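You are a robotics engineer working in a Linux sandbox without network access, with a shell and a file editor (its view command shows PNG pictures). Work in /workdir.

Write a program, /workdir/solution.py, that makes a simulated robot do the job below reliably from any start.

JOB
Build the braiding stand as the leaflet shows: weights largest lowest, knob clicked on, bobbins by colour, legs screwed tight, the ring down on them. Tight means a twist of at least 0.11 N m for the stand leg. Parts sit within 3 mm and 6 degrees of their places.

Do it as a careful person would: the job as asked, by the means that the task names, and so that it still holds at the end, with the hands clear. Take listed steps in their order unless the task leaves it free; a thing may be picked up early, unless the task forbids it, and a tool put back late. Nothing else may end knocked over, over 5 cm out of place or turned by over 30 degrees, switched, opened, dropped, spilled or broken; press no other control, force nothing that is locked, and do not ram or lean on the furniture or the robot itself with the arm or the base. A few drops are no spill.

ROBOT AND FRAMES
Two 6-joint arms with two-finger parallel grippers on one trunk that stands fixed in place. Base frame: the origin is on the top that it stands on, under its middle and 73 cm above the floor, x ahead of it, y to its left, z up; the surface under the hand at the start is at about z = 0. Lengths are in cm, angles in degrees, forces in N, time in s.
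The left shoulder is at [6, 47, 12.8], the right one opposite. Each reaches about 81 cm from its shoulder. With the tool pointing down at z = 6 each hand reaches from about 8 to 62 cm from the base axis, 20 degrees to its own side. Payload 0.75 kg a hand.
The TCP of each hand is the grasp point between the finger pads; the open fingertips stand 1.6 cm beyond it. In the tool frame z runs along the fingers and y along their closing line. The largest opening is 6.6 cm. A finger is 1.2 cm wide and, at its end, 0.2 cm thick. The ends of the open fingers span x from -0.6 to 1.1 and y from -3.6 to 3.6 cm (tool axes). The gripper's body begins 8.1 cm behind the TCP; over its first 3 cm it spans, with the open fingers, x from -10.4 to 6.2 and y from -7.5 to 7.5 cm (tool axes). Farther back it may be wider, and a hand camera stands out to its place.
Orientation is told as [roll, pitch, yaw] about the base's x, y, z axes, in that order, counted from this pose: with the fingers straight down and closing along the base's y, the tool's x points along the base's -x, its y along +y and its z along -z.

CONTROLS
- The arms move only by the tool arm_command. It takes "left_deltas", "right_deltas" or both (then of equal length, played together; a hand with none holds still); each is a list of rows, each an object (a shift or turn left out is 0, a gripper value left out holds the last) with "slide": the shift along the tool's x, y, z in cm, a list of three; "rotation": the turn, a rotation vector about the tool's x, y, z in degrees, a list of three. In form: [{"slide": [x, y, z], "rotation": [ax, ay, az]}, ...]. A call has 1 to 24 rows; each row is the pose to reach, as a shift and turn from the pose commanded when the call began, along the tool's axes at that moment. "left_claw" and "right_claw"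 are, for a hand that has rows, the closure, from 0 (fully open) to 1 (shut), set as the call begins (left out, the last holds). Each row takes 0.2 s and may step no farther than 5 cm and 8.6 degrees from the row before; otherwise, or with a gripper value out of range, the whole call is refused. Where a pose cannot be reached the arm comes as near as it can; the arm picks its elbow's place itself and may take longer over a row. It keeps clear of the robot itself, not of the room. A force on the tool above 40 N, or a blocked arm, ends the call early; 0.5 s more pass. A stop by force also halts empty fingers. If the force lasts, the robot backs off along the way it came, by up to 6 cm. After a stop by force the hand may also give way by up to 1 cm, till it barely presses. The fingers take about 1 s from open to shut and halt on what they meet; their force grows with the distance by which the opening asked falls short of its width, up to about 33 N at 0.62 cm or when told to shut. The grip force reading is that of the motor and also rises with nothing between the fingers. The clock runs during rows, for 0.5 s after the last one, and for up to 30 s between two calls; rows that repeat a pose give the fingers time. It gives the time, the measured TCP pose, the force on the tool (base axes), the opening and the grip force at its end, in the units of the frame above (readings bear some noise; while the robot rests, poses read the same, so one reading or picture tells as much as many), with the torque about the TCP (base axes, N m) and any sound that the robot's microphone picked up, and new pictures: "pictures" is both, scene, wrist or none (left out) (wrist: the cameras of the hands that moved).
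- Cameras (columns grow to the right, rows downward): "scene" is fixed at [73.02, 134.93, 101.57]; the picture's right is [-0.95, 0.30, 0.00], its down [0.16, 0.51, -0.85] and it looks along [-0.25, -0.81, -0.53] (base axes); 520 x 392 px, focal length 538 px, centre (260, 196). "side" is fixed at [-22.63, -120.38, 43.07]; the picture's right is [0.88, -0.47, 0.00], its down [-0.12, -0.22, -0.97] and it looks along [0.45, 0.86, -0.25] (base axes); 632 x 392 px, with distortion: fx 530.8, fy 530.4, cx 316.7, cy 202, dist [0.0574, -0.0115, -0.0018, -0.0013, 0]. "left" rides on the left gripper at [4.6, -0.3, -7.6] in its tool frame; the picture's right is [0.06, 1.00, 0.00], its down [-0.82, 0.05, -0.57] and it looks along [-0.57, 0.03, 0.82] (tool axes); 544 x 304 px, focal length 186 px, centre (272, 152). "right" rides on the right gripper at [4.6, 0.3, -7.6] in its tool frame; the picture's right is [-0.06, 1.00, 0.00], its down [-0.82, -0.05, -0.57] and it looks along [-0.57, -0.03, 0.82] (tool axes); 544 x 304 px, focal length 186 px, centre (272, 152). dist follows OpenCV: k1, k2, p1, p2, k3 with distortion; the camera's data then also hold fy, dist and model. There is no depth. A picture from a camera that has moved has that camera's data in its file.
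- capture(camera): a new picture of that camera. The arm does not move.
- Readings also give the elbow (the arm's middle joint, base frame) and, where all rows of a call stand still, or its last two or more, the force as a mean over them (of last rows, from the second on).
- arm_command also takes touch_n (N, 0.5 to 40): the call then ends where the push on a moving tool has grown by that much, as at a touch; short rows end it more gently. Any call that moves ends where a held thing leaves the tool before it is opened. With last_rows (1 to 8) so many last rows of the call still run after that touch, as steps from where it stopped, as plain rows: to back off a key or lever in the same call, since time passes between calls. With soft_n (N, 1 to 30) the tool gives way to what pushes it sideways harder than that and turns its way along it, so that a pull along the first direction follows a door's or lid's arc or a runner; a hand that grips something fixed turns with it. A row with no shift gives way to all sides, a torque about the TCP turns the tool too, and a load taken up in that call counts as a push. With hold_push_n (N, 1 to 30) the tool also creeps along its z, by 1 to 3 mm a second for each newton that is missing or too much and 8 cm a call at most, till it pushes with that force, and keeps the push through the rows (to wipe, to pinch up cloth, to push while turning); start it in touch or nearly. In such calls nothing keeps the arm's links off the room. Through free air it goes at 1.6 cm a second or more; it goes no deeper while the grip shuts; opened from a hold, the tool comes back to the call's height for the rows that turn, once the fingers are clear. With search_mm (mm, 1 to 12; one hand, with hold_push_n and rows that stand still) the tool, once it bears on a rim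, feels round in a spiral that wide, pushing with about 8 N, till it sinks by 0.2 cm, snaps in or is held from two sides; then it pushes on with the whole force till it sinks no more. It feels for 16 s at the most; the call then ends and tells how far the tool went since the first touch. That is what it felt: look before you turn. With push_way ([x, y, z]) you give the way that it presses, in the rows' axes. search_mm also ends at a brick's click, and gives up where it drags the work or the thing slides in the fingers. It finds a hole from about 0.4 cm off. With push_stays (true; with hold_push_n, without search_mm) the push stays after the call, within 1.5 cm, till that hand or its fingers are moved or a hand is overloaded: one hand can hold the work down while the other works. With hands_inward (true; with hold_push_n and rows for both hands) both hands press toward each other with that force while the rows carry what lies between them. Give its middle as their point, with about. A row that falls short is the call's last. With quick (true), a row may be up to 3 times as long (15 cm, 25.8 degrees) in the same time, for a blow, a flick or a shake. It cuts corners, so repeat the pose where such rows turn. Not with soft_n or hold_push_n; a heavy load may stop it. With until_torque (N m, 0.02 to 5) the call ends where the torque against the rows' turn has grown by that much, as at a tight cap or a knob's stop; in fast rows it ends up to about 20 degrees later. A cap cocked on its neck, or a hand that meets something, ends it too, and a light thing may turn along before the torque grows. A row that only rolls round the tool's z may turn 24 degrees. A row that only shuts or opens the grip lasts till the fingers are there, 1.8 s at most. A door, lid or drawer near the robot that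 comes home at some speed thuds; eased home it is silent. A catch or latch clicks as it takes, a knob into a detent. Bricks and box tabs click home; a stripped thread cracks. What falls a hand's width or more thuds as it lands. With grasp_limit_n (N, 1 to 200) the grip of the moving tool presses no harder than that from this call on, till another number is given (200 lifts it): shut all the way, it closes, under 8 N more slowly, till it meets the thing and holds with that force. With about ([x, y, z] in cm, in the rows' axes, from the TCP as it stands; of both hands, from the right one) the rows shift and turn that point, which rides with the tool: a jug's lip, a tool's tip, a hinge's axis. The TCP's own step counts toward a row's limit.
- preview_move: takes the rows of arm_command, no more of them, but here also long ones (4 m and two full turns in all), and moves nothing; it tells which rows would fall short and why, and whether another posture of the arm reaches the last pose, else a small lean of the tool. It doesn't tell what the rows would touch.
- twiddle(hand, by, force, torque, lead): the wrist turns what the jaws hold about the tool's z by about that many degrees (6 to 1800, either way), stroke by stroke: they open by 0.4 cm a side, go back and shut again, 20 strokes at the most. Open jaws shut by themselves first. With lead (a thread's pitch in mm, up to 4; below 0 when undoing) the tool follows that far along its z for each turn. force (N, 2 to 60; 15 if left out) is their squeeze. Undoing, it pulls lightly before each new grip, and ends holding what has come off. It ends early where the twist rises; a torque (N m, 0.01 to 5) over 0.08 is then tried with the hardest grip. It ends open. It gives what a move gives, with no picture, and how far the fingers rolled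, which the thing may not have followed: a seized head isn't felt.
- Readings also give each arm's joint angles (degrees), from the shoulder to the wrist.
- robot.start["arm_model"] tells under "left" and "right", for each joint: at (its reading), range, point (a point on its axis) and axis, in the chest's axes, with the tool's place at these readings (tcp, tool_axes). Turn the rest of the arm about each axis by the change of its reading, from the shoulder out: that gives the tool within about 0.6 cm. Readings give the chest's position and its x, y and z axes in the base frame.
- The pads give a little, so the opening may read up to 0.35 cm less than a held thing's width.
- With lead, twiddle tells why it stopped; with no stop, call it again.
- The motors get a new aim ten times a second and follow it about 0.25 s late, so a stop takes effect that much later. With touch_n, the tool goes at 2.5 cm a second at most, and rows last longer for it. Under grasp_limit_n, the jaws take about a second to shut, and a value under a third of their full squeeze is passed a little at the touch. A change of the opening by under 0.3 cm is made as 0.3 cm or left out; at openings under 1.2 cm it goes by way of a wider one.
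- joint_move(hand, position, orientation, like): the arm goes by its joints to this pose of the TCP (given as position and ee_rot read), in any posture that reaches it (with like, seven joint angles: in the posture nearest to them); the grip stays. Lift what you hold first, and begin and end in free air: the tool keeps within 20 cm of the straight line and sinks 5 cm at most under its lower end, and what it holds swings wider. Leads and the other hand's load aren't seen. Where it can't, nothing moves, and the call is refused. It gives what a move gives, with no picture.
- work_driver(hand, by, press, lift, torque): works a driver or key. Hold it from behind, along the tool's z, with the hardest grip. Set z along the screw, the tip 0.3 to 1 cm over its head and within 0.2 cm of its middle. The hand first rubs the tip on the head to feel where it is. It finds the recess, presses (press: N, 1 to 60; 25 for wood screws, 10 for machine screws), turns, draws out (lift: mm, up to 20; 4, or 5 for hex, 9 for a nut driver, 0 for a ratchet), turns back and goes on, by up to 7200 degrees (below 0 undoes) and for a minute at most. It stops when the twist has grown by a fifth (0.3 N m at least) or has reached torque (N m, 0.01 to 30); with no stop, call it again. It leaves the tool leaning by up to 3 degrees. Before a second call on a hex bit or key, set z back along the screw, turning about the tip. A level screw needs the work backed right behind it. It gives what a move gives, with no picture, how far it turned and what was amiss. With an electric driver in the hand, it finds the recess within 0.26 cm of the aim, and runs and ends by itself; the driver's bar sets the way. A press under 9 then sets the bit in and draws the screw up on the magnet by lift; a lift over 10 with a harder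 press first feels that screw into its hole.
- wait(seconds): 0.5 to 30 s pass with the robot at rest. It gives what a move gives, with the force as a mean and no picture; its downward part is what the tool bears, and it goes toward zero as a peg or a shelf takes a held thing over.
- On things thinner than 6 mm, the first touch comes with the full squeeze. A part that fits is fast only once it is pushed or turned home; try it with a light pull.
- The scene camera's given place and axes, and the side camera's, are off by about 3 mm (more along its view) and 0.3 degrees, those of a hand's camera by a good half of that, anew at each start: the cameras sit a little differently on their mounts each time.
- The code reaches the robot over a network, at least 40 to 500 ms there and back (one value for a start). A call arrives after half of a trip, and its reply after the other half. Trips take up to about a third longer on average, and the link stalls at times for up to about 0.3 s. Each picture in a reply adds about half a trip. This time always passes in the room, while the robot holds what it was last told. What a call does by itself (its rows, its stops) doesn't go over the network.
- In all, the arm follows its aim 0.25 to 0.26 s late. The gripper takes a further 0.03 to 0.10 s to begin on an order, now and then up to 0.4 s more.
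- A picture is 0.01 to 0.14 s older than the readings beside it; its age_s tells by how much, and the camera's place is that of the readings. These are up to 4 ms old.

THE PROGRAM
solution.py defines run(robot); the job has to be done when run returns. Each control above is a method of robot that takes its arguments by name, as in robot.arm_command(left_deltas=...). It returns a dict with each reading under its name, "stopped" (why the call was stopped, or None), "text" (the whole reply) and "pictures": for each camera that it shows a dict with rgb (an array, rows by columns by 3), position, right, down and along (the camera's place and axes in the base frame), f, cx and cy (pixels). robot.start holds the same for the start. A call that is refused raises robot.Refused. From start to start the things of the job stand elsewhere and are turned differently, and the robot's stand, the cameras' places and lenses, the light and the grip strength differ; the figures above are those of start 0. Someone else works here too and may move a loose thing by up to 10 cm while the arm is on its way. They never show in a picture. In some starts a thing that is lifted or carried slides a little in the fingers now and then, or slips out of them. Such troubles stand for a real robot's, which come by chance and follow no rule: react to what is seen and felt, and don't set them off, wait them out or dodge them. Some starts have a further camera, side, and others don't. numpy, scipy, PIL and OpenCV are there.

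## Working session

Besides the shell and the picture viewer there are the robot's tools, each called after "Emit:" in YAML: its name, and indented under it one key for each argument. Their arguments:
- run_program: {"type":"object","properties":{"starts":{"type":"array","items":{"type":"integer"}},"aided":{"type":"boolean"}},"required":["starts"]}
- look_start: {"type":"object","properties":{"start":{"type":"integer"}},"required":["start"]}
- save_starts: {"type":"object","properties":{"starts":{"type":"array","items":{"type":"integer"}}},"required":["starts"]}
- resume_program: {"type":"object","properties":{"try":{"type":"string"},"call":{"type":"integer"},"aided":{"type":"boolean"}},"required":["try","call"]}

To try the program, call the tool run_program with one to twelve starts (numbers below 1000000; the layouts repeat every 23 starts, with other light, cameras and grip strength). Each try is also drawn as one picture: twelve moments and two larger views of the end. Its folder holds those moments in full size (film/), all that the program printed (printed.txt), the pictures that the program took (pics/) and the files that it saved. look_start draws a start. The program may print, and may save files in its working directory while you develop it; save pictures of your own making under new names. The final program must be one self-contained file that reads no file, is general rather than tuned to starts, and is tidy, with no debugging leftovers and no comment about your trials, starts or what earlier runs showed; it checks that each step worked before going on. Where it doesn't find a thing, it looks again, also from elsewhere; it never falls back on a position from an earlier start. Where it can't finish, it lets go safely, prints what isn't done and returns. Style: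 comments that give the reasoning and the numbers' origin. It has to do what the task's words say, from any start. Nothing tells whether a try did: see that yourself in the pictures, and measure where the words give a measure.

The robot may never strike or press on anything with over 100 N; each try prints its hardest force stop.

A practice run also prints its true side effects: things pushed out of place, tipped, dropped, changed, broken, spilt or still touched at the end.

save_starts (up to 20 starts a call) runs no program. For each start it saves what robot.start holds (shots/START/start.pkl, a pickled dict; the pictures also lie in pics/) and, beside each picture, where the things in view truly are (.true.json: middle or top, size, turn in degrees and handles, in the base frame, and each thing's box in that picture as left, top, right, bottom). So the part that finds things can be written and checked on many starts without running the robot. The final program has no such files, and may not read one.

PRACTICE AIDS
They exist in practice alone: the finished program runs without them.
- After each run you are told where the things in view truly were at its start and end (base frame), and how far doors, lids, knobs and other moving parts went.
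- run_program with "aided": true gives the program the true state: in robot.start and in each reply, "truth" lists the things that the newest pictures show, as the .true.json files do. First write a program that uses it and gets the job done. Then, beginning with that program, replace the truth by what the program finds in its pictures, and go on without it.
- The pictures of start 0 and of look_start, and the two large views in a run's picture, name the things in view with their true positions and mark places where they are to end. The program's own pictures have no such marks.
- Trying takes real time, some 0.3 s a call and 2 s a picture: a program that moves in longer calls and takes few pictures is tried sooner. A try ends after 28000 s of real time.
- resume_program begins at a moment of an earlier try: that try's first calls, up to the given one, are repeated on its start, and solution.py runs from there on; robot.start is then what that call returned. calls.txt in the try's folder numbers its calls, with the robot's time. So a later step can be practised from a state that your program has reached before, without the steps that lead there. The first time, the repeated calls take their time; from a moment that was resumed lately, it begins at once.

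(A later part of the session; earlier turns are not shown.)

```bash
cd /workdir && cat src/i_build.py
```

```text
# ---------------------------------------------------------------- building

class Builder(Bench):
    """Carries out the leaflet's steps, and checks each."""

    # ---- taking a part

    def look_closely(self, view, part):
        """The part as a close view shows it, or None. Whatever else lies there is noted instead."""
        kind, fits, views = part.kind, [], [view, *part.views]
        self.loose.remove(part)
        if kind is RING:
            spread = spread_of((1, 1, .2), (.2, .2, 4))
            fits.append((kind, view.fit_placed(kind.pieces, part.frame, spread, (12, 8, 5, 3, 2, 2))))
        elif part.stands:
            fits.append((kind, fit_standing(view, part.place, kind.pieces, .6 if kind is LEG else .25)))
        if kind is KNOB or not part.stands:     # from afar a toppled knob looks much like a standing one
            fits.append((kind, self.fit_loose(views, kind, part.place, [part.frame])))
        tried = []
        for other, place in suspects(view) if kind not in (LEG, RING) else ():
            near = norm((place - part.place)[:2])
            fresh = not any(other is k and norm(place - p) < .6 for k, p in tried)
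            if fresh and (near < 2.5 and other in self.missing or other is kind and near < 12):
                tried.append((other, place))
                fits.append((other, fit_standing(view, place, other.pieces, .25)))
        found = []
        for other, fit in sorted((item for item in fits if item[1]), key=lambda item: -item[1].merit()):
            seen = Part(other, other.settled(fit.frame), 1 + fit.share(), views)
            log('  close', other.name, '%.2f' % fit.share(), fit.count, seen.place, '%.0f' % tilt_of(seen.frame))  #D
            # Weights and knob have look-alikes in the other kit, so they must fit better.
            enough = .75 if other in WEIGHTS and seen.stands else .66 if other is KNOB and seen.stands else .5
            if fit.share() > enough and has_its_colour(view, other, seen.frame) and not any(map(seen.overlaps, found)):
                self.note(seen)
                found.append(seen)
        shot(view, 'pre', *[(inverse(view.camera) @ p.frame, p.kind.pieces) for p in found])  #D
        return min((p for p in found if p.kind is kind), key=lambda p: norm(p.place - part.place), default=None)

    def take(self, part, move):
        """Picks a part up as planned; returns False if it does not lie as the plan had it."""
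        arm, kind, tool = move.arm, part.kind, move.source @ move.hold
        over = part.top + 3 + TIP - tool[2, 3]
        self.travel(arm, raised(tool, over + 2 * self.refutations(part)))
        arm.grip(OPEN)
        seen = self.look_closely(arm.look(), part)
        if seen is None:
            self.refute(part)
            return False
        frame = kind.alike(seen.frame, move.source)
        change, tool = difference(frame @ move.hold, tool), frame @ move.hold
        if norm(change[:3]) > 1.2 or norm(change[3:]) > 15:
            return False
        arm.grip(kind.opening)
        arm.tour(plumb_line(arm, tool, np.linspace(over - 1, .7, 4)), 2.)
        pinch = np.array([0, 0, 1.])
        arm.poise(tool, pinch, .5, .12)
        arm.sink(pinch, carry(tool, pinch)[2] + .15)
        arm.relax()
        # The fingers centre the part and square it with their faces; along these it stays as it is.
        offset = difference(inverse(arm.tool()) @ frame, inverse(move.hold))
        held = displaced(inverse(move.hold), offset * [1, 0, 1, 0, 1, kind is RING])
        arm.grip(0)
        self.loose.remove(seen)
        log(' grip %.2f' % arm.width, difference(held, inverse(move.hold)))  #D
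        give = .8 if kind in BOBBINS.values() else .45      # the pads give by 0.35 cm, and so does thread
        if not -give < arm.width - kind.width < .25:
            self.refute(seen)
            arm.grip(kind.opening)
            arm.tour(plumb_line(arm, arm.tool(), np.linspace(0, over, 5)[1:]), 2.)
            return False
        arm.load, arm.held = kind, held
        arm.tour(plumb_line(arm, arm.tool(), (1, 2, 3, 4)), 1.5, free=False)
        return True

    def measure_hold(self, view):
        """Fits the held part in a view: it can slide and swing between the pads, but not across them."""
        arm = view.arm
        kind, back = arm.load, inverse(arm.lens())
        guess, axes = back @ arm.held, back[:3, :3]
        lever = np.eye(6)       # it swings about where it is pinched
        lever[:3, 3:] = np.radians(np.cross(np.eye(3), guess[:3, 3] - carry(back, UP * (kind.height < 3)))).T
        fits = []
        for slide, swing, handicap in ((.25, 3, 0), (.6, 12, .8)):
            spread = lever @ spread_of((slide, .08, slide), (1, swing, 2 if kind is RING else .01), axes) @ lever.T
            for x, angle, z in box((0, -slide, slide), (0, -swing, swing), (0, -slide, slide)):
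                start = displaced(guess, lever @ np.r_[axes @ (x, 0, z), axes @ (0, angle, 0)])
                fit = view.fit(kind.pieces, guess, spread, (6, 4, 3, 2, 2), view.fingers, start)
                # The larger the change and the fewer the edge points, the better it has to fit.
                change = difference(fit.frame, guess)
                surprise = handicap + .1 * change @ np.linalg.solve(spread, change)
                fits.append((fit.share() - surprise / np.sqrt(len(fit.good) + 1), fit))
        fit = max(fits, key=lambda item: item[0])[1]
        log('  load %.2f %d' % (fit.share(), fit.count), difference(arm.lens() @ fit.frame, arm.held), arm.width)  #D
        if fit.share() > .45:
            arm.held = arm.lens() @ fit.frame

    def look_at_load(self, arm):
        """Measures how the part now sits in the fingers, and tells whether the base is in its place."""
        view = arm.look()
        if arm.has_lost_load():
            raise Failure(f'the {arm.load.name} has left the fingers')
        self.measure_hold(view)
        view.hide(arm.load, arm.tool() @ arm.held, 5)
        seen = self.calibration.observe(view, base_pieces(self.seated))
        shot(view, 'load', (inverse(arm.lens()) @ arm.held, arm.load.pieces), (self.calibration.seen_from(view, self.calibration.state), base_pieces(self.seated)))  #D
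        return seen

    @staticmethod
    def tool_for(arm, frame):
        """The tool's pose that brings the held part to a frame."""
        return frame @ inverse(arm.held)

    def stance_costs(self, arm, frames, rise):
        return stance_costs(arm, arm.load, inverse(arm.held), frames, rise, self.obstacles())

    def let_go(self, arm):
        """Opens without pressing on anything, and rises clear of the part."""
        part = Part(arm.load, arm.tool() @ arm.held, 1)
        arm.relax()
        arm.load = None
        arm.grip(part.kind.opening)
        over = part.top + 1.5 - carry(arm.tool(), FINGERTIPS)[2]
        arm.tour(plumb_line(arm, arm.tool(), np.linspace(0, over, 5)[1:]), 2.)

    # ---- putting it on the table

    def free_places(self, kind, cost, count):
        """The cheapest places, 5 cm apart, that have room on the table for a part and the fingers."""
        places, chosen = grid(0, (8, 50), (-40, 40), 2.).reshape(-1, 3), []
        for at in sorted(places[clearance(places, self.obstacles()) > kind.radius + 2.2], key=cost):
            if len(chosen) < count and all(norm(at - other) > 5 for other in chosen):
                chosen.append(at)
        return chosen

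    def put_down(self, arm, places):
        """Stands the held part on the one of these places that suits the hand best."""
        kind = arm.load
        for rise in (3, .6):        # a look in between tells how it sits in the fingers by now
            frames = [frame for at in places for frame in set_downs(kind, inverse(arm.held), pose(at))]
            costs = self.stance_costs(arm, frames, 1)
            if costs.min(initial=np.inf) > BLOCKED:
                raise Failure(f'there is no room to put the {kind.name} down')
            costs += [norm(turn_of((self.tool_for(arm, frame) @ inverse(arm.tool()))[:3, :3])) / 30 for frame in frames]
            frame, places = frames[costs.argmin()], [places[costs.argmin() // len(YAWS)]]
            self.travel(arm, self.tool_for(arm, raised(frame, rise)))
            self.look_at_load(arm)
        arm.sink(arm.held[:3, 3], -.5)
        frame = arm.tool() @ arm.held
        upright = pose(frame[:3, 3] * (1, 1, 0), rot_z(bearing(frame[:, 0])))
        self.note(Part(kind, kind.settled(frame) if by_its_ends(inverse(arm.held)) else upright, 1))
        self.let_go(arm)

    def set_aside(self, arm):
        """Stands what the hand holds on the table nearby, well within its reach."""
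        def cost(place):
            return norm(place - here) + 3 * max(0, norm(place - arm.shoulder) - 50)

        here = arm.tool()[:3, 3]
        if arm.load:
            self.put_down(arm, self.free_places(arm.load, cost, 8))

    def relay(self, part, target, rise):
        """The best Move to a place on the table from which a second one leads on, costed with both."""
        def span(place):
            return max(50, *(norm((place - arm.shoulder)[:2]) for arm in self.arms)) + .05 * norm(place - part.place)

        best, obstacles = Move(), self.obstacles(part)
        # Either both arms reach the place, or it is close by and only serves to stand the part up.
        for place in (self.free_places(part.kind, span, 4)
                      + self.free_places(part.kind, lambda at: norm(at - part.place), 1 if part.stands else 4)):
            first = best_move(self.arms, part.kind, part.frame, pose(place), 1, obstacles)
            if first.cost + 3 < best.cost:
                first.cost += 3 + best_move(self.arms, part.kind, pose(place), target, rise, obstacles).cost
                best = min(best, first, key=lambda move: move.cost)
        return best

    # ---- putting it on its peg

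    def better_twist(self, arm, frame, rise):
        """A part that has swung in the fingers needs another lean of the hand, maybe from another side."""
        twists = YAWS[::6 if arm.load is RING else 1]
        costs = self.stance_costs(arm, [frame @ pose(axes=rot_z(twist)) for twist in twists], rise)
        log('  stance %.1f best %.1f' % (costs[0], costs.min()))  #D
        if costs.min() > BLOCKED:
            raise Failure(f'the {arm.load.name} sits askew in the fingers')
        return twists[costs.argmin()] if costs[0] > costs.min() + 4 else 0

    def thread(self, arm, seat, top, yaw):
        """Lowers the held part over its peg; `seat` is in the base's frame, `top` the peg's height.

        The base stands loose and would be dragged along by a part that feels around on the peg.
        So the part comes straight down, and if it lands on the peg it lifts and tries anew where
        the hole is most likely to be, given the places at which it was not.
        """
        def frame(height, aside=(0, 0)):
            return self.base @ pose((*seat[:2] + aside, height), rot_z(yaw))

        # The pictures place part and peg to about 0.1 cm, and the chamfers catch about 0.13 cm.
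        spots = grid(0, (-.48, .5), (-.48, .5), .04).reshape(-1, 3)[:, :2]
        belief = 1 / (1 + (norm(spots, axis=1) / .2) ** 2) ** 3
        catch = np.exp(-(cdist(spots, spots) / .16) ** 2)
        kind, gap = arm.load, None
        for _ in range(14):
            twist = self.better_twist(arm, frame(seat[2]), top + .8 - seat[2])
            if twist or gap is None:
                yaw, gap = yaw + twist, 2
                self.travel(arm, self.tool_for(arm, frame(top + gap)))
            elif gap == 2:
                gap = .8
                arm.straight(self.tool_for(arm, frame(top + gap)))
            else:
                foot, aside = arm.held[:3, 3], spots[np.argmax(catch @ belief)]
                arm.poise(self.tool_for(arm, frame(top, aside)), foot, .6, .05)
                arm.nudge(top - .1 - arm.slopes_at(foot)[0][2])
                entered = arm.sink(foot, top - .7)
                landed = carry(inverse(self.base) @ arm.tool(), foot) - (*seat[:2], top)
                log(' peck', aside, entered, landed)  #D
                if entered:
                    return
                belief *= 1 - .85 * np.exp(-(norm(spots - landed[:2], axis=1) / .14) ** 4)
                self.calibration.loosen(.03)
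                arm.nudge(top + gap - arm.slopes_at(foot)[0][2])
            # The ring hides the base; it goes by the view that was taken just before it was lifted.
            if not self.look_at_load(arm) and gap < 2 and kind is not RING:
                raise Failure('the base is not where it was')
        raise Failure(f'the {kind.name} does not go onto its peg')

    def mount(self, arm, seat, top, yaw):
        """Threads the held part on, lowers it to its seat and lets go once a picture shows it there."""
        kind, arm.heard = arm.load, ''
        self.thread(arm, seat, top, yaw)
        # A leg rests on its thread, 0.4 cm up, till it is screwed down.
        foot, rest = arm.held[:3, 3], seat[2] + (.4 if kind is LEG else 0)
        if arm.slopes_at(foot)[0][2] > rest + 1:
            frame = arm.tool() @ arm.held
            frame[:3, 3] = carry(self.base, (*seat[:2], rest + .3))
            arm.straight(self.tool_for(arm, frame), .8, free=False)
        arm.sink(foot, rest + (-.3 if kind in (KNOB, LEG, RING) else .15))
        self.calibration.loosen(.2)
        if kind is KNOB:
            arm.press(32)
        else:
            arm.relax()
            self.look_at_load(arm)
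            miss = carry(inverse(self.base) @ arm.tool(), arm.held[:3, 3]) - (*seat[:2], rest)
            log(' seat', miss, arm.heard)  #D
            if norm(miss[:2]) > .5 or miss[2] > .55:
                raise Failure(f'the {kind.name} does not reach its seat')
        self.seated.append((kind, seat))
        self.let_go(arm)

    def push(self, place, width, force):
        """Presses on a place with the fingertips so far apart; tells how far above it they stayed."""
        arm = self.working
        axes = tool_axes(bearing(place - arm.shoulder))
        tool = within_reach(arm, pose(place - TIP * axes[:, 2], axes), FINGERTIPS)
        self.travel(arm, raised(tool, 3))
        arm.grip(width)
        arm.straight(raised(tool, 1.2))
        arm.poise(tool, FINGERTIPS, 1, .1)
        arm.sink(FINGERTIPS, place[2] - 1)
        arm.press(force)
        arm.relax()
        height = carry(arm.tool(), box((-.6, .6), (0,), (TIP,)))[:, 2].min()
        arm.tour(plumb_line(arm, arm.tool(), (1, 2, 3)), 2.)
        self.calibration.loosen(.2)
        log(' push %.2f' % (height - place[2]), arm.heard)  #D
        return height - place[2]

    def click_knob(self):
        """A weak grip slides on the knob before the catch takes; then the shut fingertips press it."""
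        if 'snap' not in self.working.heard:
            kind, seat = self.seated[-1]
            self.push(carry(self.base, seat + kind.height * UP), 0, 32)
        if 'snap' not in self.working.heard:
            raise Failure('the knob was not heard to click')

    def settle_ring(self):
        """Presses on both sides of the bore: where the ring's middle is down, all of it is."""
        kind, seat = self.seated[-1]
        if self.push(carry(self.base, seat + kind.height * UP), OPEN, 14) > .3:
            raise Failure('the ring does not go down on the legs')

    # ---- from the table to the seat

    def plan(self, parts, seat, top):
        """The easiest of these parts, a Move for it, and whether that ends at the seat or on the table."""
        target, rise = self.base @ pose(seat), top + .8 - seat[2]
        part, move = min(((part, best_move(self.arms, part.kind, part.frame, target, rise, self.obstacles(part)))
                          for part in parts), key=lambda pair: pair[1].cost)
        # A leg topples easily, so it is stood on the table only if nothing else helps.
        relay = self.relay(part, target, rise) if move.cost > (BLOCKED if part.kind is LEG else 7) else move
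        log(' move %.1f relay %.1f' % (move.cost, relay.cost), part.place, '%.0f' % tilt_of(part.frame))  #D
        return (part, move, True) if move.cost <= relay.cost else (part, relay, False)

    def choose(self, kind, seat, top):
        """Plans for the surest part of this kind in reach, and looks harder and harder if there is none."""
        def rank(part):     # what has fallen may lie in the way of its twin
            return self.credit(part) + .2 * (self.credit(part) > .6 and not part.stands)

        while True:
            astray = kind in self.leads and len(self.sure_parts(kind)) < self.missing.count(kind)
            parts = [part for part in self.loose if part.kind is kind and self.credit(part) > .58 - .05 * self.effort]
            while parts and (self.effort or not astray):
                best = [part for part in parts if rank(part) > max(map(rank, parts)) - .08]
                part, move, direct = self.plan(best, seat, top)
                if move.cost < BLOCKED * (1 + part.stands + self.effort / 3):       # the obstacles are drawn large
                    return part, move, direct
                parts.remove(part)
                part.worth = min(part.worth, .6)    # so the next search tells anew how it lies
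            if self.effort == 4:
                raise GivenUp(f'the {kind.name} was not found within reach')
            self.search_for(kind, self.leads.get(kind), self.effort)
            self.effort += 1

    def install(self, kind, seat, top):
        """Finds a part of this kind and mounts it, by way of the table where no one arm reaches both."""
        seat, count, trouble = np.array(seat, float), len(self.seated), f'the {kind.name} could not be picked up'
        self.effort = misses = 0
        log('INSTALL', kind.name, seat)  #D
        for _ in range(14):
            try:
                if misses > 1:      # a fresh grip may do better
                    self.set_aside(self.working)
                if not self.working.load:
                    misses, (part, move, direct) = 0, self.choose(kind, seat, top)
                    log('  %s lean %.0f' % (move.arm.side, 180 - tilt_of(move.hold)), move.arm.readings_for(move.source @ move.hold), move.arm.readings_for(move.target @ move.hold))  #D
                    if kind is RING and direct:
                        self.look_at_stand(move.arm, move.target @ move.hold)
                    if not self.take(part, move):
                        continue
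                    self.effort = 0
                if direct:
                    self.mount(move.arm, seat, top, bearing((inverse(self.base) @ move.target)[:, 0]))
                else:
                    self.put_down(move.arm, [kind.middle(move.target) * (1, 1, 0)])
            except Failure as failure:
                log('FAILURE', failure)  #D
                trouble, misses = str(failure), misses + 1
                if self.recover() and self.has_landed(kind, seat):
                    self.seated.append((kind, seat))
            if len(self.seated) > count:
                return
        raise GivenUp(trouble)

    def has_landed(self, kind, seat):
        """Whether a part that has slipped out near its peg has slid down onto its seat."""
        arm, frame, views = self.working, self.base @ pose(seat), []
        if norm((self.leads[kind] - frame[:3, 3])[:2]) < 4:
            yaw = bearing(frame[:3, 3] - arm.shoulder)
            with suppress(Failure):
                views = self.views_of(arm, [(*frame[:2, 3], yaw + twist) for twist in (0, 60)], seat[2] + kind.height + 15)
        if not views:
            return False
        fit = fit_through(views, kind.pieces, frame, spread_of((.1, .1, .3), 1))
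        log('  landed %.2f' % fit.share(), difference(fit.frame, frame))  #D
        return worth_of(kind, fit) > .65 and norm(difference(fit.frame, frame)[:3]) < .6

    def look_at_stand(self, arm, tool):
        """Calibrates an arm on the base from just over a pose, so that it can go there blind."""
        self.travel(arm, raised(tool, 4))
        arm.grip(OPEN)
        view = arm.look()
        seen = self.calibration.observe(view, base_pieces(self.seated))
        shot(view, 'stand', (self.calibration.seen_from(view, self.calibration.state), base_pieces(self.seated)))  #D
        if not seen:
            raise Failure('the base is not where it was')

    def recover(self):
        """Lifts the working hand clear after a mishap and finds the base anew; True if it lost its load."""
        arm = self.working
        lost = arm.load and arm.has_lost_load()
        if lost:
            self.leads[arm.load], arm.load = carry(arm.tool(), arm.held[:3, 3]), None
        elif not arm.aim_known:
            self.margin = min(self.margin + .5, 2)
        with suppress(Failure):
            if not arm.load:
                arm.grip(arm.width + 1.6)
            arm.tour(plumb_line(arm, arm.tool(), (2, 4, 6, 8)), 1.5, free=False)
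            self.find_base(arm, 2)
        return lost

    # ---- screwing a leg tight

    def screw(self, at):
        """Screws a leg down by strokes of the tool's roll, with the hand upright over it."""
        def upright(arm):
            """The grip's pose: so low that the rail clears the legs' tops by 2 cm, which spares reach."""
            place = carry(self.base, (*at, 11.5))
            return pose(place, tool_axes(bearing(place - arm.shoulder) + 150))

        def twist():
            arm.send([arm.aim + 2.5 * roll, arm.aim + 5 * roll])
            return abs(np.dot(arm.reply[arm.side + '_torque'], arm.tool()[:3, 2]))

        arm, roll = min(self.arms, key=lambda arm: strain(arm, upright(arm))), np.eye(6)[5]
        log('TIGHTEN', arm.side, arm.readings_for(upright(arm)))  #D
        self.travel(arm, raised(upright(arm), 8.5))
        arm.grip(4.6)
        arm.tour(plumb_line(arm, upright(arm), (6, 4, 2, .3)), 2.)
        for _ in range(8):      # the thread has 3.2 turns, a stroke 0.8
            arm.renew_aim()
            view = arm.look()
            seen = self.calibration.observe(view, base_pieces(self.seated))
            shot(view, 'screw', (self.calibration.seen_from(view, self.calibration.state), base_pieces(self.seated)))  #D
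            arm.poise(upright(arm), np.zeros(3), 0, .08)
            arm.grip(0)
            if abs(arm.width - LEG.width) > .5:
                raise Failure('the leg is not between the fingers')
            arm.send([arm.aim + 290 * roll], until_torque=.09)
            log('  stroke', bool(arm.reply['stopped']), arm.q, carry(inverse(self.base) @ arm.tool(), np.zeros(3)) - (*at, 0), arm.width)  #D
            # The reading scatters by 0.04 N m, so take the mean of four. The pads slip at about
            # 0.2 N m, which keeps the thread from being stripped.
            twists = [twist() for _ in range(4)] if arm.reply['stopped'] else [0]
            if len(twists) > 1: log('   twist', np.array(twists), '%.1f' % (arm.aim[5] - arm.q[5]), arm.heard)  #D
            arm.relax()
            arm.grip(3.8)
            self.calibration.loosen(.15)
            if np.mean(twists) >= .14:
                arm.tour(plumb_line(arm, arm.tool(), (2, 4, 6, 8.5)), 2.)
                return
            arm.send([arm.aim + (-150 - arm.q[5]) * roll])
        raise Failure('a leg does not get tight')

    def persist(self, step, *arguments):
        """Tries a step up to three times."""
        for _ in range(3):
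            try:
                return step(*arguments)
            except Failure as failure:
                log('FAILURE', failure)  #D
                trouble = str(failure)
                self.recover()
        raise GivenUp(trouble)

    # ---- the leaflet

    def farthest_first(self, places, arm):
        return sorted(places, key=lambda at: -norm(carry(self.base, (*at, 0)) - arm.shoulder))

    def check(self, step, *arguments):
        """Persists at a step whose failure is reported, but is no reason to leave the rest undone."""
        try:
            self.persist(step, *arguments)
        except GivenUp as trouble:
            print('Not done:', trouble)

    def build(self):
        self.persist(self.explore)
        height = BOARD_TOP
        for kind in WEIGHTS + [KNOB]:
            if 'w' in SKIP: break  #D
            self.install(kind, (0, 0, height), ROD_TOP)
            height += kind.height
        self.check(self.click_knob)
        for colour, kind in BOBBINS.items():
            if 'b' in SKIP: break  #D
            pins = [at for at, wanted in zip(PINS, PIN_COLOURS) if wanted == colour]
            for at in self.farthest_first(pins, self.right):
                self.install(kind, (*at, BOARD_TOP), PIN_TOP)
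        if 'l' in SKIP: return  #D
        # The far legs come first, while no others stand in the way of the leaning hand.
        for at in self.farthest_first(STUDS, self.left):
            self.install(LEG, (*at, BOARD_TOP), STUD_TOP)
            self.persist(self.screw, at)
        self.install(RING, (0, 0, BOARD_TOP + LEG_SHOULDER), BOARD_TOP + LEG.height)
        self.check(self.settle_ring)


def run(robot):
    builder = Builder(robot)
    try:
        builder.build()
    except Exception as trouble:        # whatever it is, the hands still have to let go and withdraw
        log(traceback.format_exc())  #D
        print('Not done:', trouble)
        print('Not mounted:', ', '.join(kind.name for kind in builder.missing) or 'nothing')
    for arm in sorted(builder.arms, key=lambda arm: arm is not builder.working):
        for step in (builder.set_aside, builder.park):
            with suppress(robot.Refused):
                builder.check(step, arm)
```

```bash
cd /workdir && cat tools/env.py tools/ev.py tools/mk.sh tools/st.py tools/ed.py; cat tools/t45.py; ls runs | tail -30; ls exp
```

```text
import sys,glob,time; sys.path[:0]=['/workdir/tools']
from sheet import *
_last=last; tile=grid
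for f in sorted(glob.glob('/workdir/src/[a-y]_*.py')): exec(compile(open(f).read(),f,'exec'))
def log(*a): pass
def shot(*a,**k): pass
def show_world(*a): pass
np.set_printoptions(precision=2,suppress=True,linewidth=200)
def draw(v,frame,pieces,s=2,o=None,col=(0,0,255)):
    o=up(v.rgb,s) if o is None else o
    for p in pieces:
        c=carry(frame,in_front(frame,p.corners))
        if len(c)<3: continue
        h=cv2.convexHull(v.pixels(c).astype(np.float32))
        cv2.polylines(o,[(((h+.5)*s-.5).clip(-3e4,3e4)*16).astype(np.int32)],True,col,1,cv2.LINE_AA,4)
    return o
class Stub:
    def __init__(s,start): s.start=start
def views_of(d):
    """(index, picture, last readings) of every capture in a recorded run"""
    r=rec(d); arms={k:Arm(Stub(r['start']),k) for k in ('left','right')}; out=[]
    for i,(n,kw,rp) in enumerate(r['calls']):
        if n=='capture' and kw['camera'] in arms:
            a=arms[kw['camera']]; p=dict(pic(rp)); p['rgb']=cv2.imdecode(p['rgb'],1)
            a.q=a.refined(a.q,camera_pose(p)@inverse(a.mount)); v=View(p,a); v.i=i; v.truth=rp.get('truth'); out.append(v)
        elif 'left_position' in rp:
            for a in arms.values(): a.read(rp)
    return r,arms,out
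def survey(d):
    r,arms,vs=views_of(d); C=Calibration([arms['left'],arms['right']]); tags={i:t for t,i in r['tags'] if t!='state'}
    C.state[:]=r['tags'][-1][1]
    for v in vs: v.tag=tags.get(v.i,'cal')
    return r,C,vs

KINDS={k.name:k for k in WEIGHTS+[KNOB,LEG,RING]+list(BOBBINS.values())}
def shots_of(d):
    """views of a full run that have a recorded state: (view, calibration at that time, seated)"""
    r=rec(d); arms={k:Arm(Stub(r['start']),k) for k in ('left','right')}; C=Calibration([arms['left'],arms['right']]); tags={int(f.split('/')[-1][1:5]):f.split('_')[-1][:-4] for f in glob.glob(d+'/s[0-9]*.jpg')}
    for i,(n,kw,rp) in enumerate(r['calls']):
        if n=='capture' and i+1 in r['states']:
            st=r['states'][i+1]; C.state[:]=st['state']; C.spread=st['spread'].copy(); a=arms[kw['camera']]; p=dict(pic(rp)); p['rgb']=cv2.imdecode(p['rgb'],1)
            a.load=KINDS.get(st['load']); a.held=st['held']
            a.q=a.refined(a.q,camera_pose(p)@inverse(a.mount)); v=View(p,a); v.i=i+1; v.tag=tags.get(i+1); yield v,C,[(KINDS[k],x) for k,x in st['seated']]
        elif 'left_position' in rp:
            for a in arms.values(): a.read(rp)
import sys,glob
# the events of a run, without the routine lines: RUN_startN [from [to]]
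d=glob.glob('/workdir/runs/'+sys.argv[1])[0]; lo=int(sys.argv[2]) if len(sys.argv)>2 else 0; hi=int(sys.argv[3]) if len(sys.argv)>3 else 99999
for l in open(d+'/log.txt'):
    w=l.split()
    if len(w)<2 or not w[0].isdigit() or not lo<=int(w[0])<=hi: continue
    if w[1] in('sink','poise','route','base','board','world','load','press','seat','triangle','stroke','Traceback') or (w[1]=='stance' and float(w[2])<9) or (w[1]=='peck' and 'True' in l) or 'snap' in l or 'torque grew' in l: continue
    print(' '.join(w)[:int(sys.argv[4]) if len(sys.argv)>4 else 110])
#!/bin/bash
# usage: mk.sh [skip letters w b l] [extra files]
cd /workdir; S="$1"; shift; (cat src/[a-y]_*.py exp/dev.py "$@"; echo; echo "SKIP = '$S'") > solution.py; python3 -c "import ast;ast.parse(open('solution.py').read())"
import sys,re,glob,numpy as np
# per run: one line with calls per step, pecks, failures
for d in sorted(sum([glob.glob('/workdir/runs/%s*'%a) for a in sys.argv[1:]],[])):
    L=open(d+'/log.txt').read().split('\n'); out=[]; cur=None
    for l in L:
        w=l.split()
        if len(w)<2 or not w[0].isdigit(): continue
        if w[1] in('INSTALL','TIGHTEN','DONE','NOT'):
            if cur: out.append('%s%d%s'%(cur[0],int(w[0])-cur[1],cur[2]))
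            cur=[(w[2][:3] if w[1]=='INSTALL' else 'T'),int(w[0]),''] if w[1] in('INSTALL','TIGHTEN') else None
        elif cur:
            if w[1]=='peck' and 'False' in l: cur[2]+='x'
            if w[1]=='FAILURE': cur[2]+='F'
            if w[1]=='world': cur[2]+='S'
            if w[1] in('left','right'): cur[2]+=w[1][0].upper()
    print(d.split('/')[-1],' '.join(out),'|',' '.join(x[5:] for x in L[-3:] if 'DONE' in x or 'real' in x))
    for l in L:
        if 'FAILURE' in l or 'crack' in l or 'thud' in l or 'Error' in l or ('** stopped' in l and 'torque grew' not in l and 'snap' not in l): print('    ',l[:150])
def path(k): 
    import glob; return glob.glob('/workdir/src/%s_*.py'%k)[0]
def sub(k,a,b):
    p=path(k); s=open(p).read(); assert s.count(a)==1,(p,a,s.count(a)); open(p,'w').write(s.replace(a,b))
def between(k,a,b,new):
    p=path(k); s=open(p).read(); assert s.count(a)==1,(p,a,s.count(a)); i=s.index(a); j=s.index(b,i+1) if b else len(s); open(p,'w').write(s[:i]+new+s[j:])
exec(open('/workdir/tools/env.py').read())
import pickle,os,copy
# cache of all views with a held leg: (run, call, view, base, is seat view, stud)
if not os.path.exists('/tmp/legs.pkl'):
    out=[]
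    for d in sorted(glob.glob('runs/025*')+glob.glob('runs/030*')):
        L=[l.split() for l in open(d+'/log.txt') if len(l.split())>1 and l.split()[0].isdigit()]
        seats={int(w[0]) for w in L if w[1]=='seat'}
        try:
          for v,C,se in shots_of(d):
            if v.tag=='load' and v.arm.load is LEG:
                out.append((d[5:],v.i,v.rgb,v.focal,v.centre,v.fingers,v.arm.lens(),v.arm.held.copy(),inverse(C.base)@v.arm.tool(),v.i in seats))
        except Exception as e: print(d,e)
    pickle.dump(out,open('/tmp/legs.pkl','wb'))
out=pickle.load(open('/tmp/legs.pkl','rb')); print(len(out))
class A: pass
def mk(o):
    v=View.__new__(View); _,v.i,v.rgb,v.focal,v.centre,v.fingers,lens,held,tool,seat=o
    v.log=np.log(v.rgb.astype(np.float32)+10); v.hidden=v.fingers; a=A(); a.lens=lambda:lens; a.held=held.copy(); a.load=LEG; a.width=2; v.arm=a
    return v
B=Builder.__new__(Builder); body=LEG.pieces[0]
variants={'now':REDDER-.3*BRIGHT,'any':ANY,'red':REDDER,'red+':REDDER+.3*BRIGHT}
for name,col in variants.items():
    body.colour=col; E=[];S=[]
    for o in out:
        if not o[-1]: continue
        v=mk(o); lg=[]
        def log(*a): lg.append(a)
        B.measure_hold(v); foot=carry(o[8],v.arm.held[:3,3]); stud=STUDS[norm(STUDS-foot[:2],axis=1).argmin()]
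        e=o[8][:3,:3].T@np.r_[foot[:2]-stud,0]; E.append(e[:2]); S.append(float(lg[0][0].split()[1]))
    E=np.array(E); print(name,len(E),'mean',E.mean(0),'sd',E.std(0),'p90',np.percentile(abs(E),90,axis=0),'max',abs(E).max(0),'share',np.percentile(S,[0,10,50]))
029_start11
029_start12
029_start13
029_start18
029_start22
029_start9
030_start69
030_start70
030_start71
030_start72
030_start73
030_start74
030_start75
030_start76
030_start77
030_start78
030_start79
030_start80
031_start81
031_start82
031_start83
031_start84
031_start85
031_start86
031_start87
031_start88
031_start89
031_start90
031_start91
031_start97
body.py
cal.pkl
dev.py
drop2.py
drops.py
e1.py
e2.py
e3.py
e4.py
e5.py
e6.py
kin.py
lib0.py
vis0.py
x0.py
x1.py
x2.py
x3.py
x4.py
x5.py
x6.py
y1.py
```

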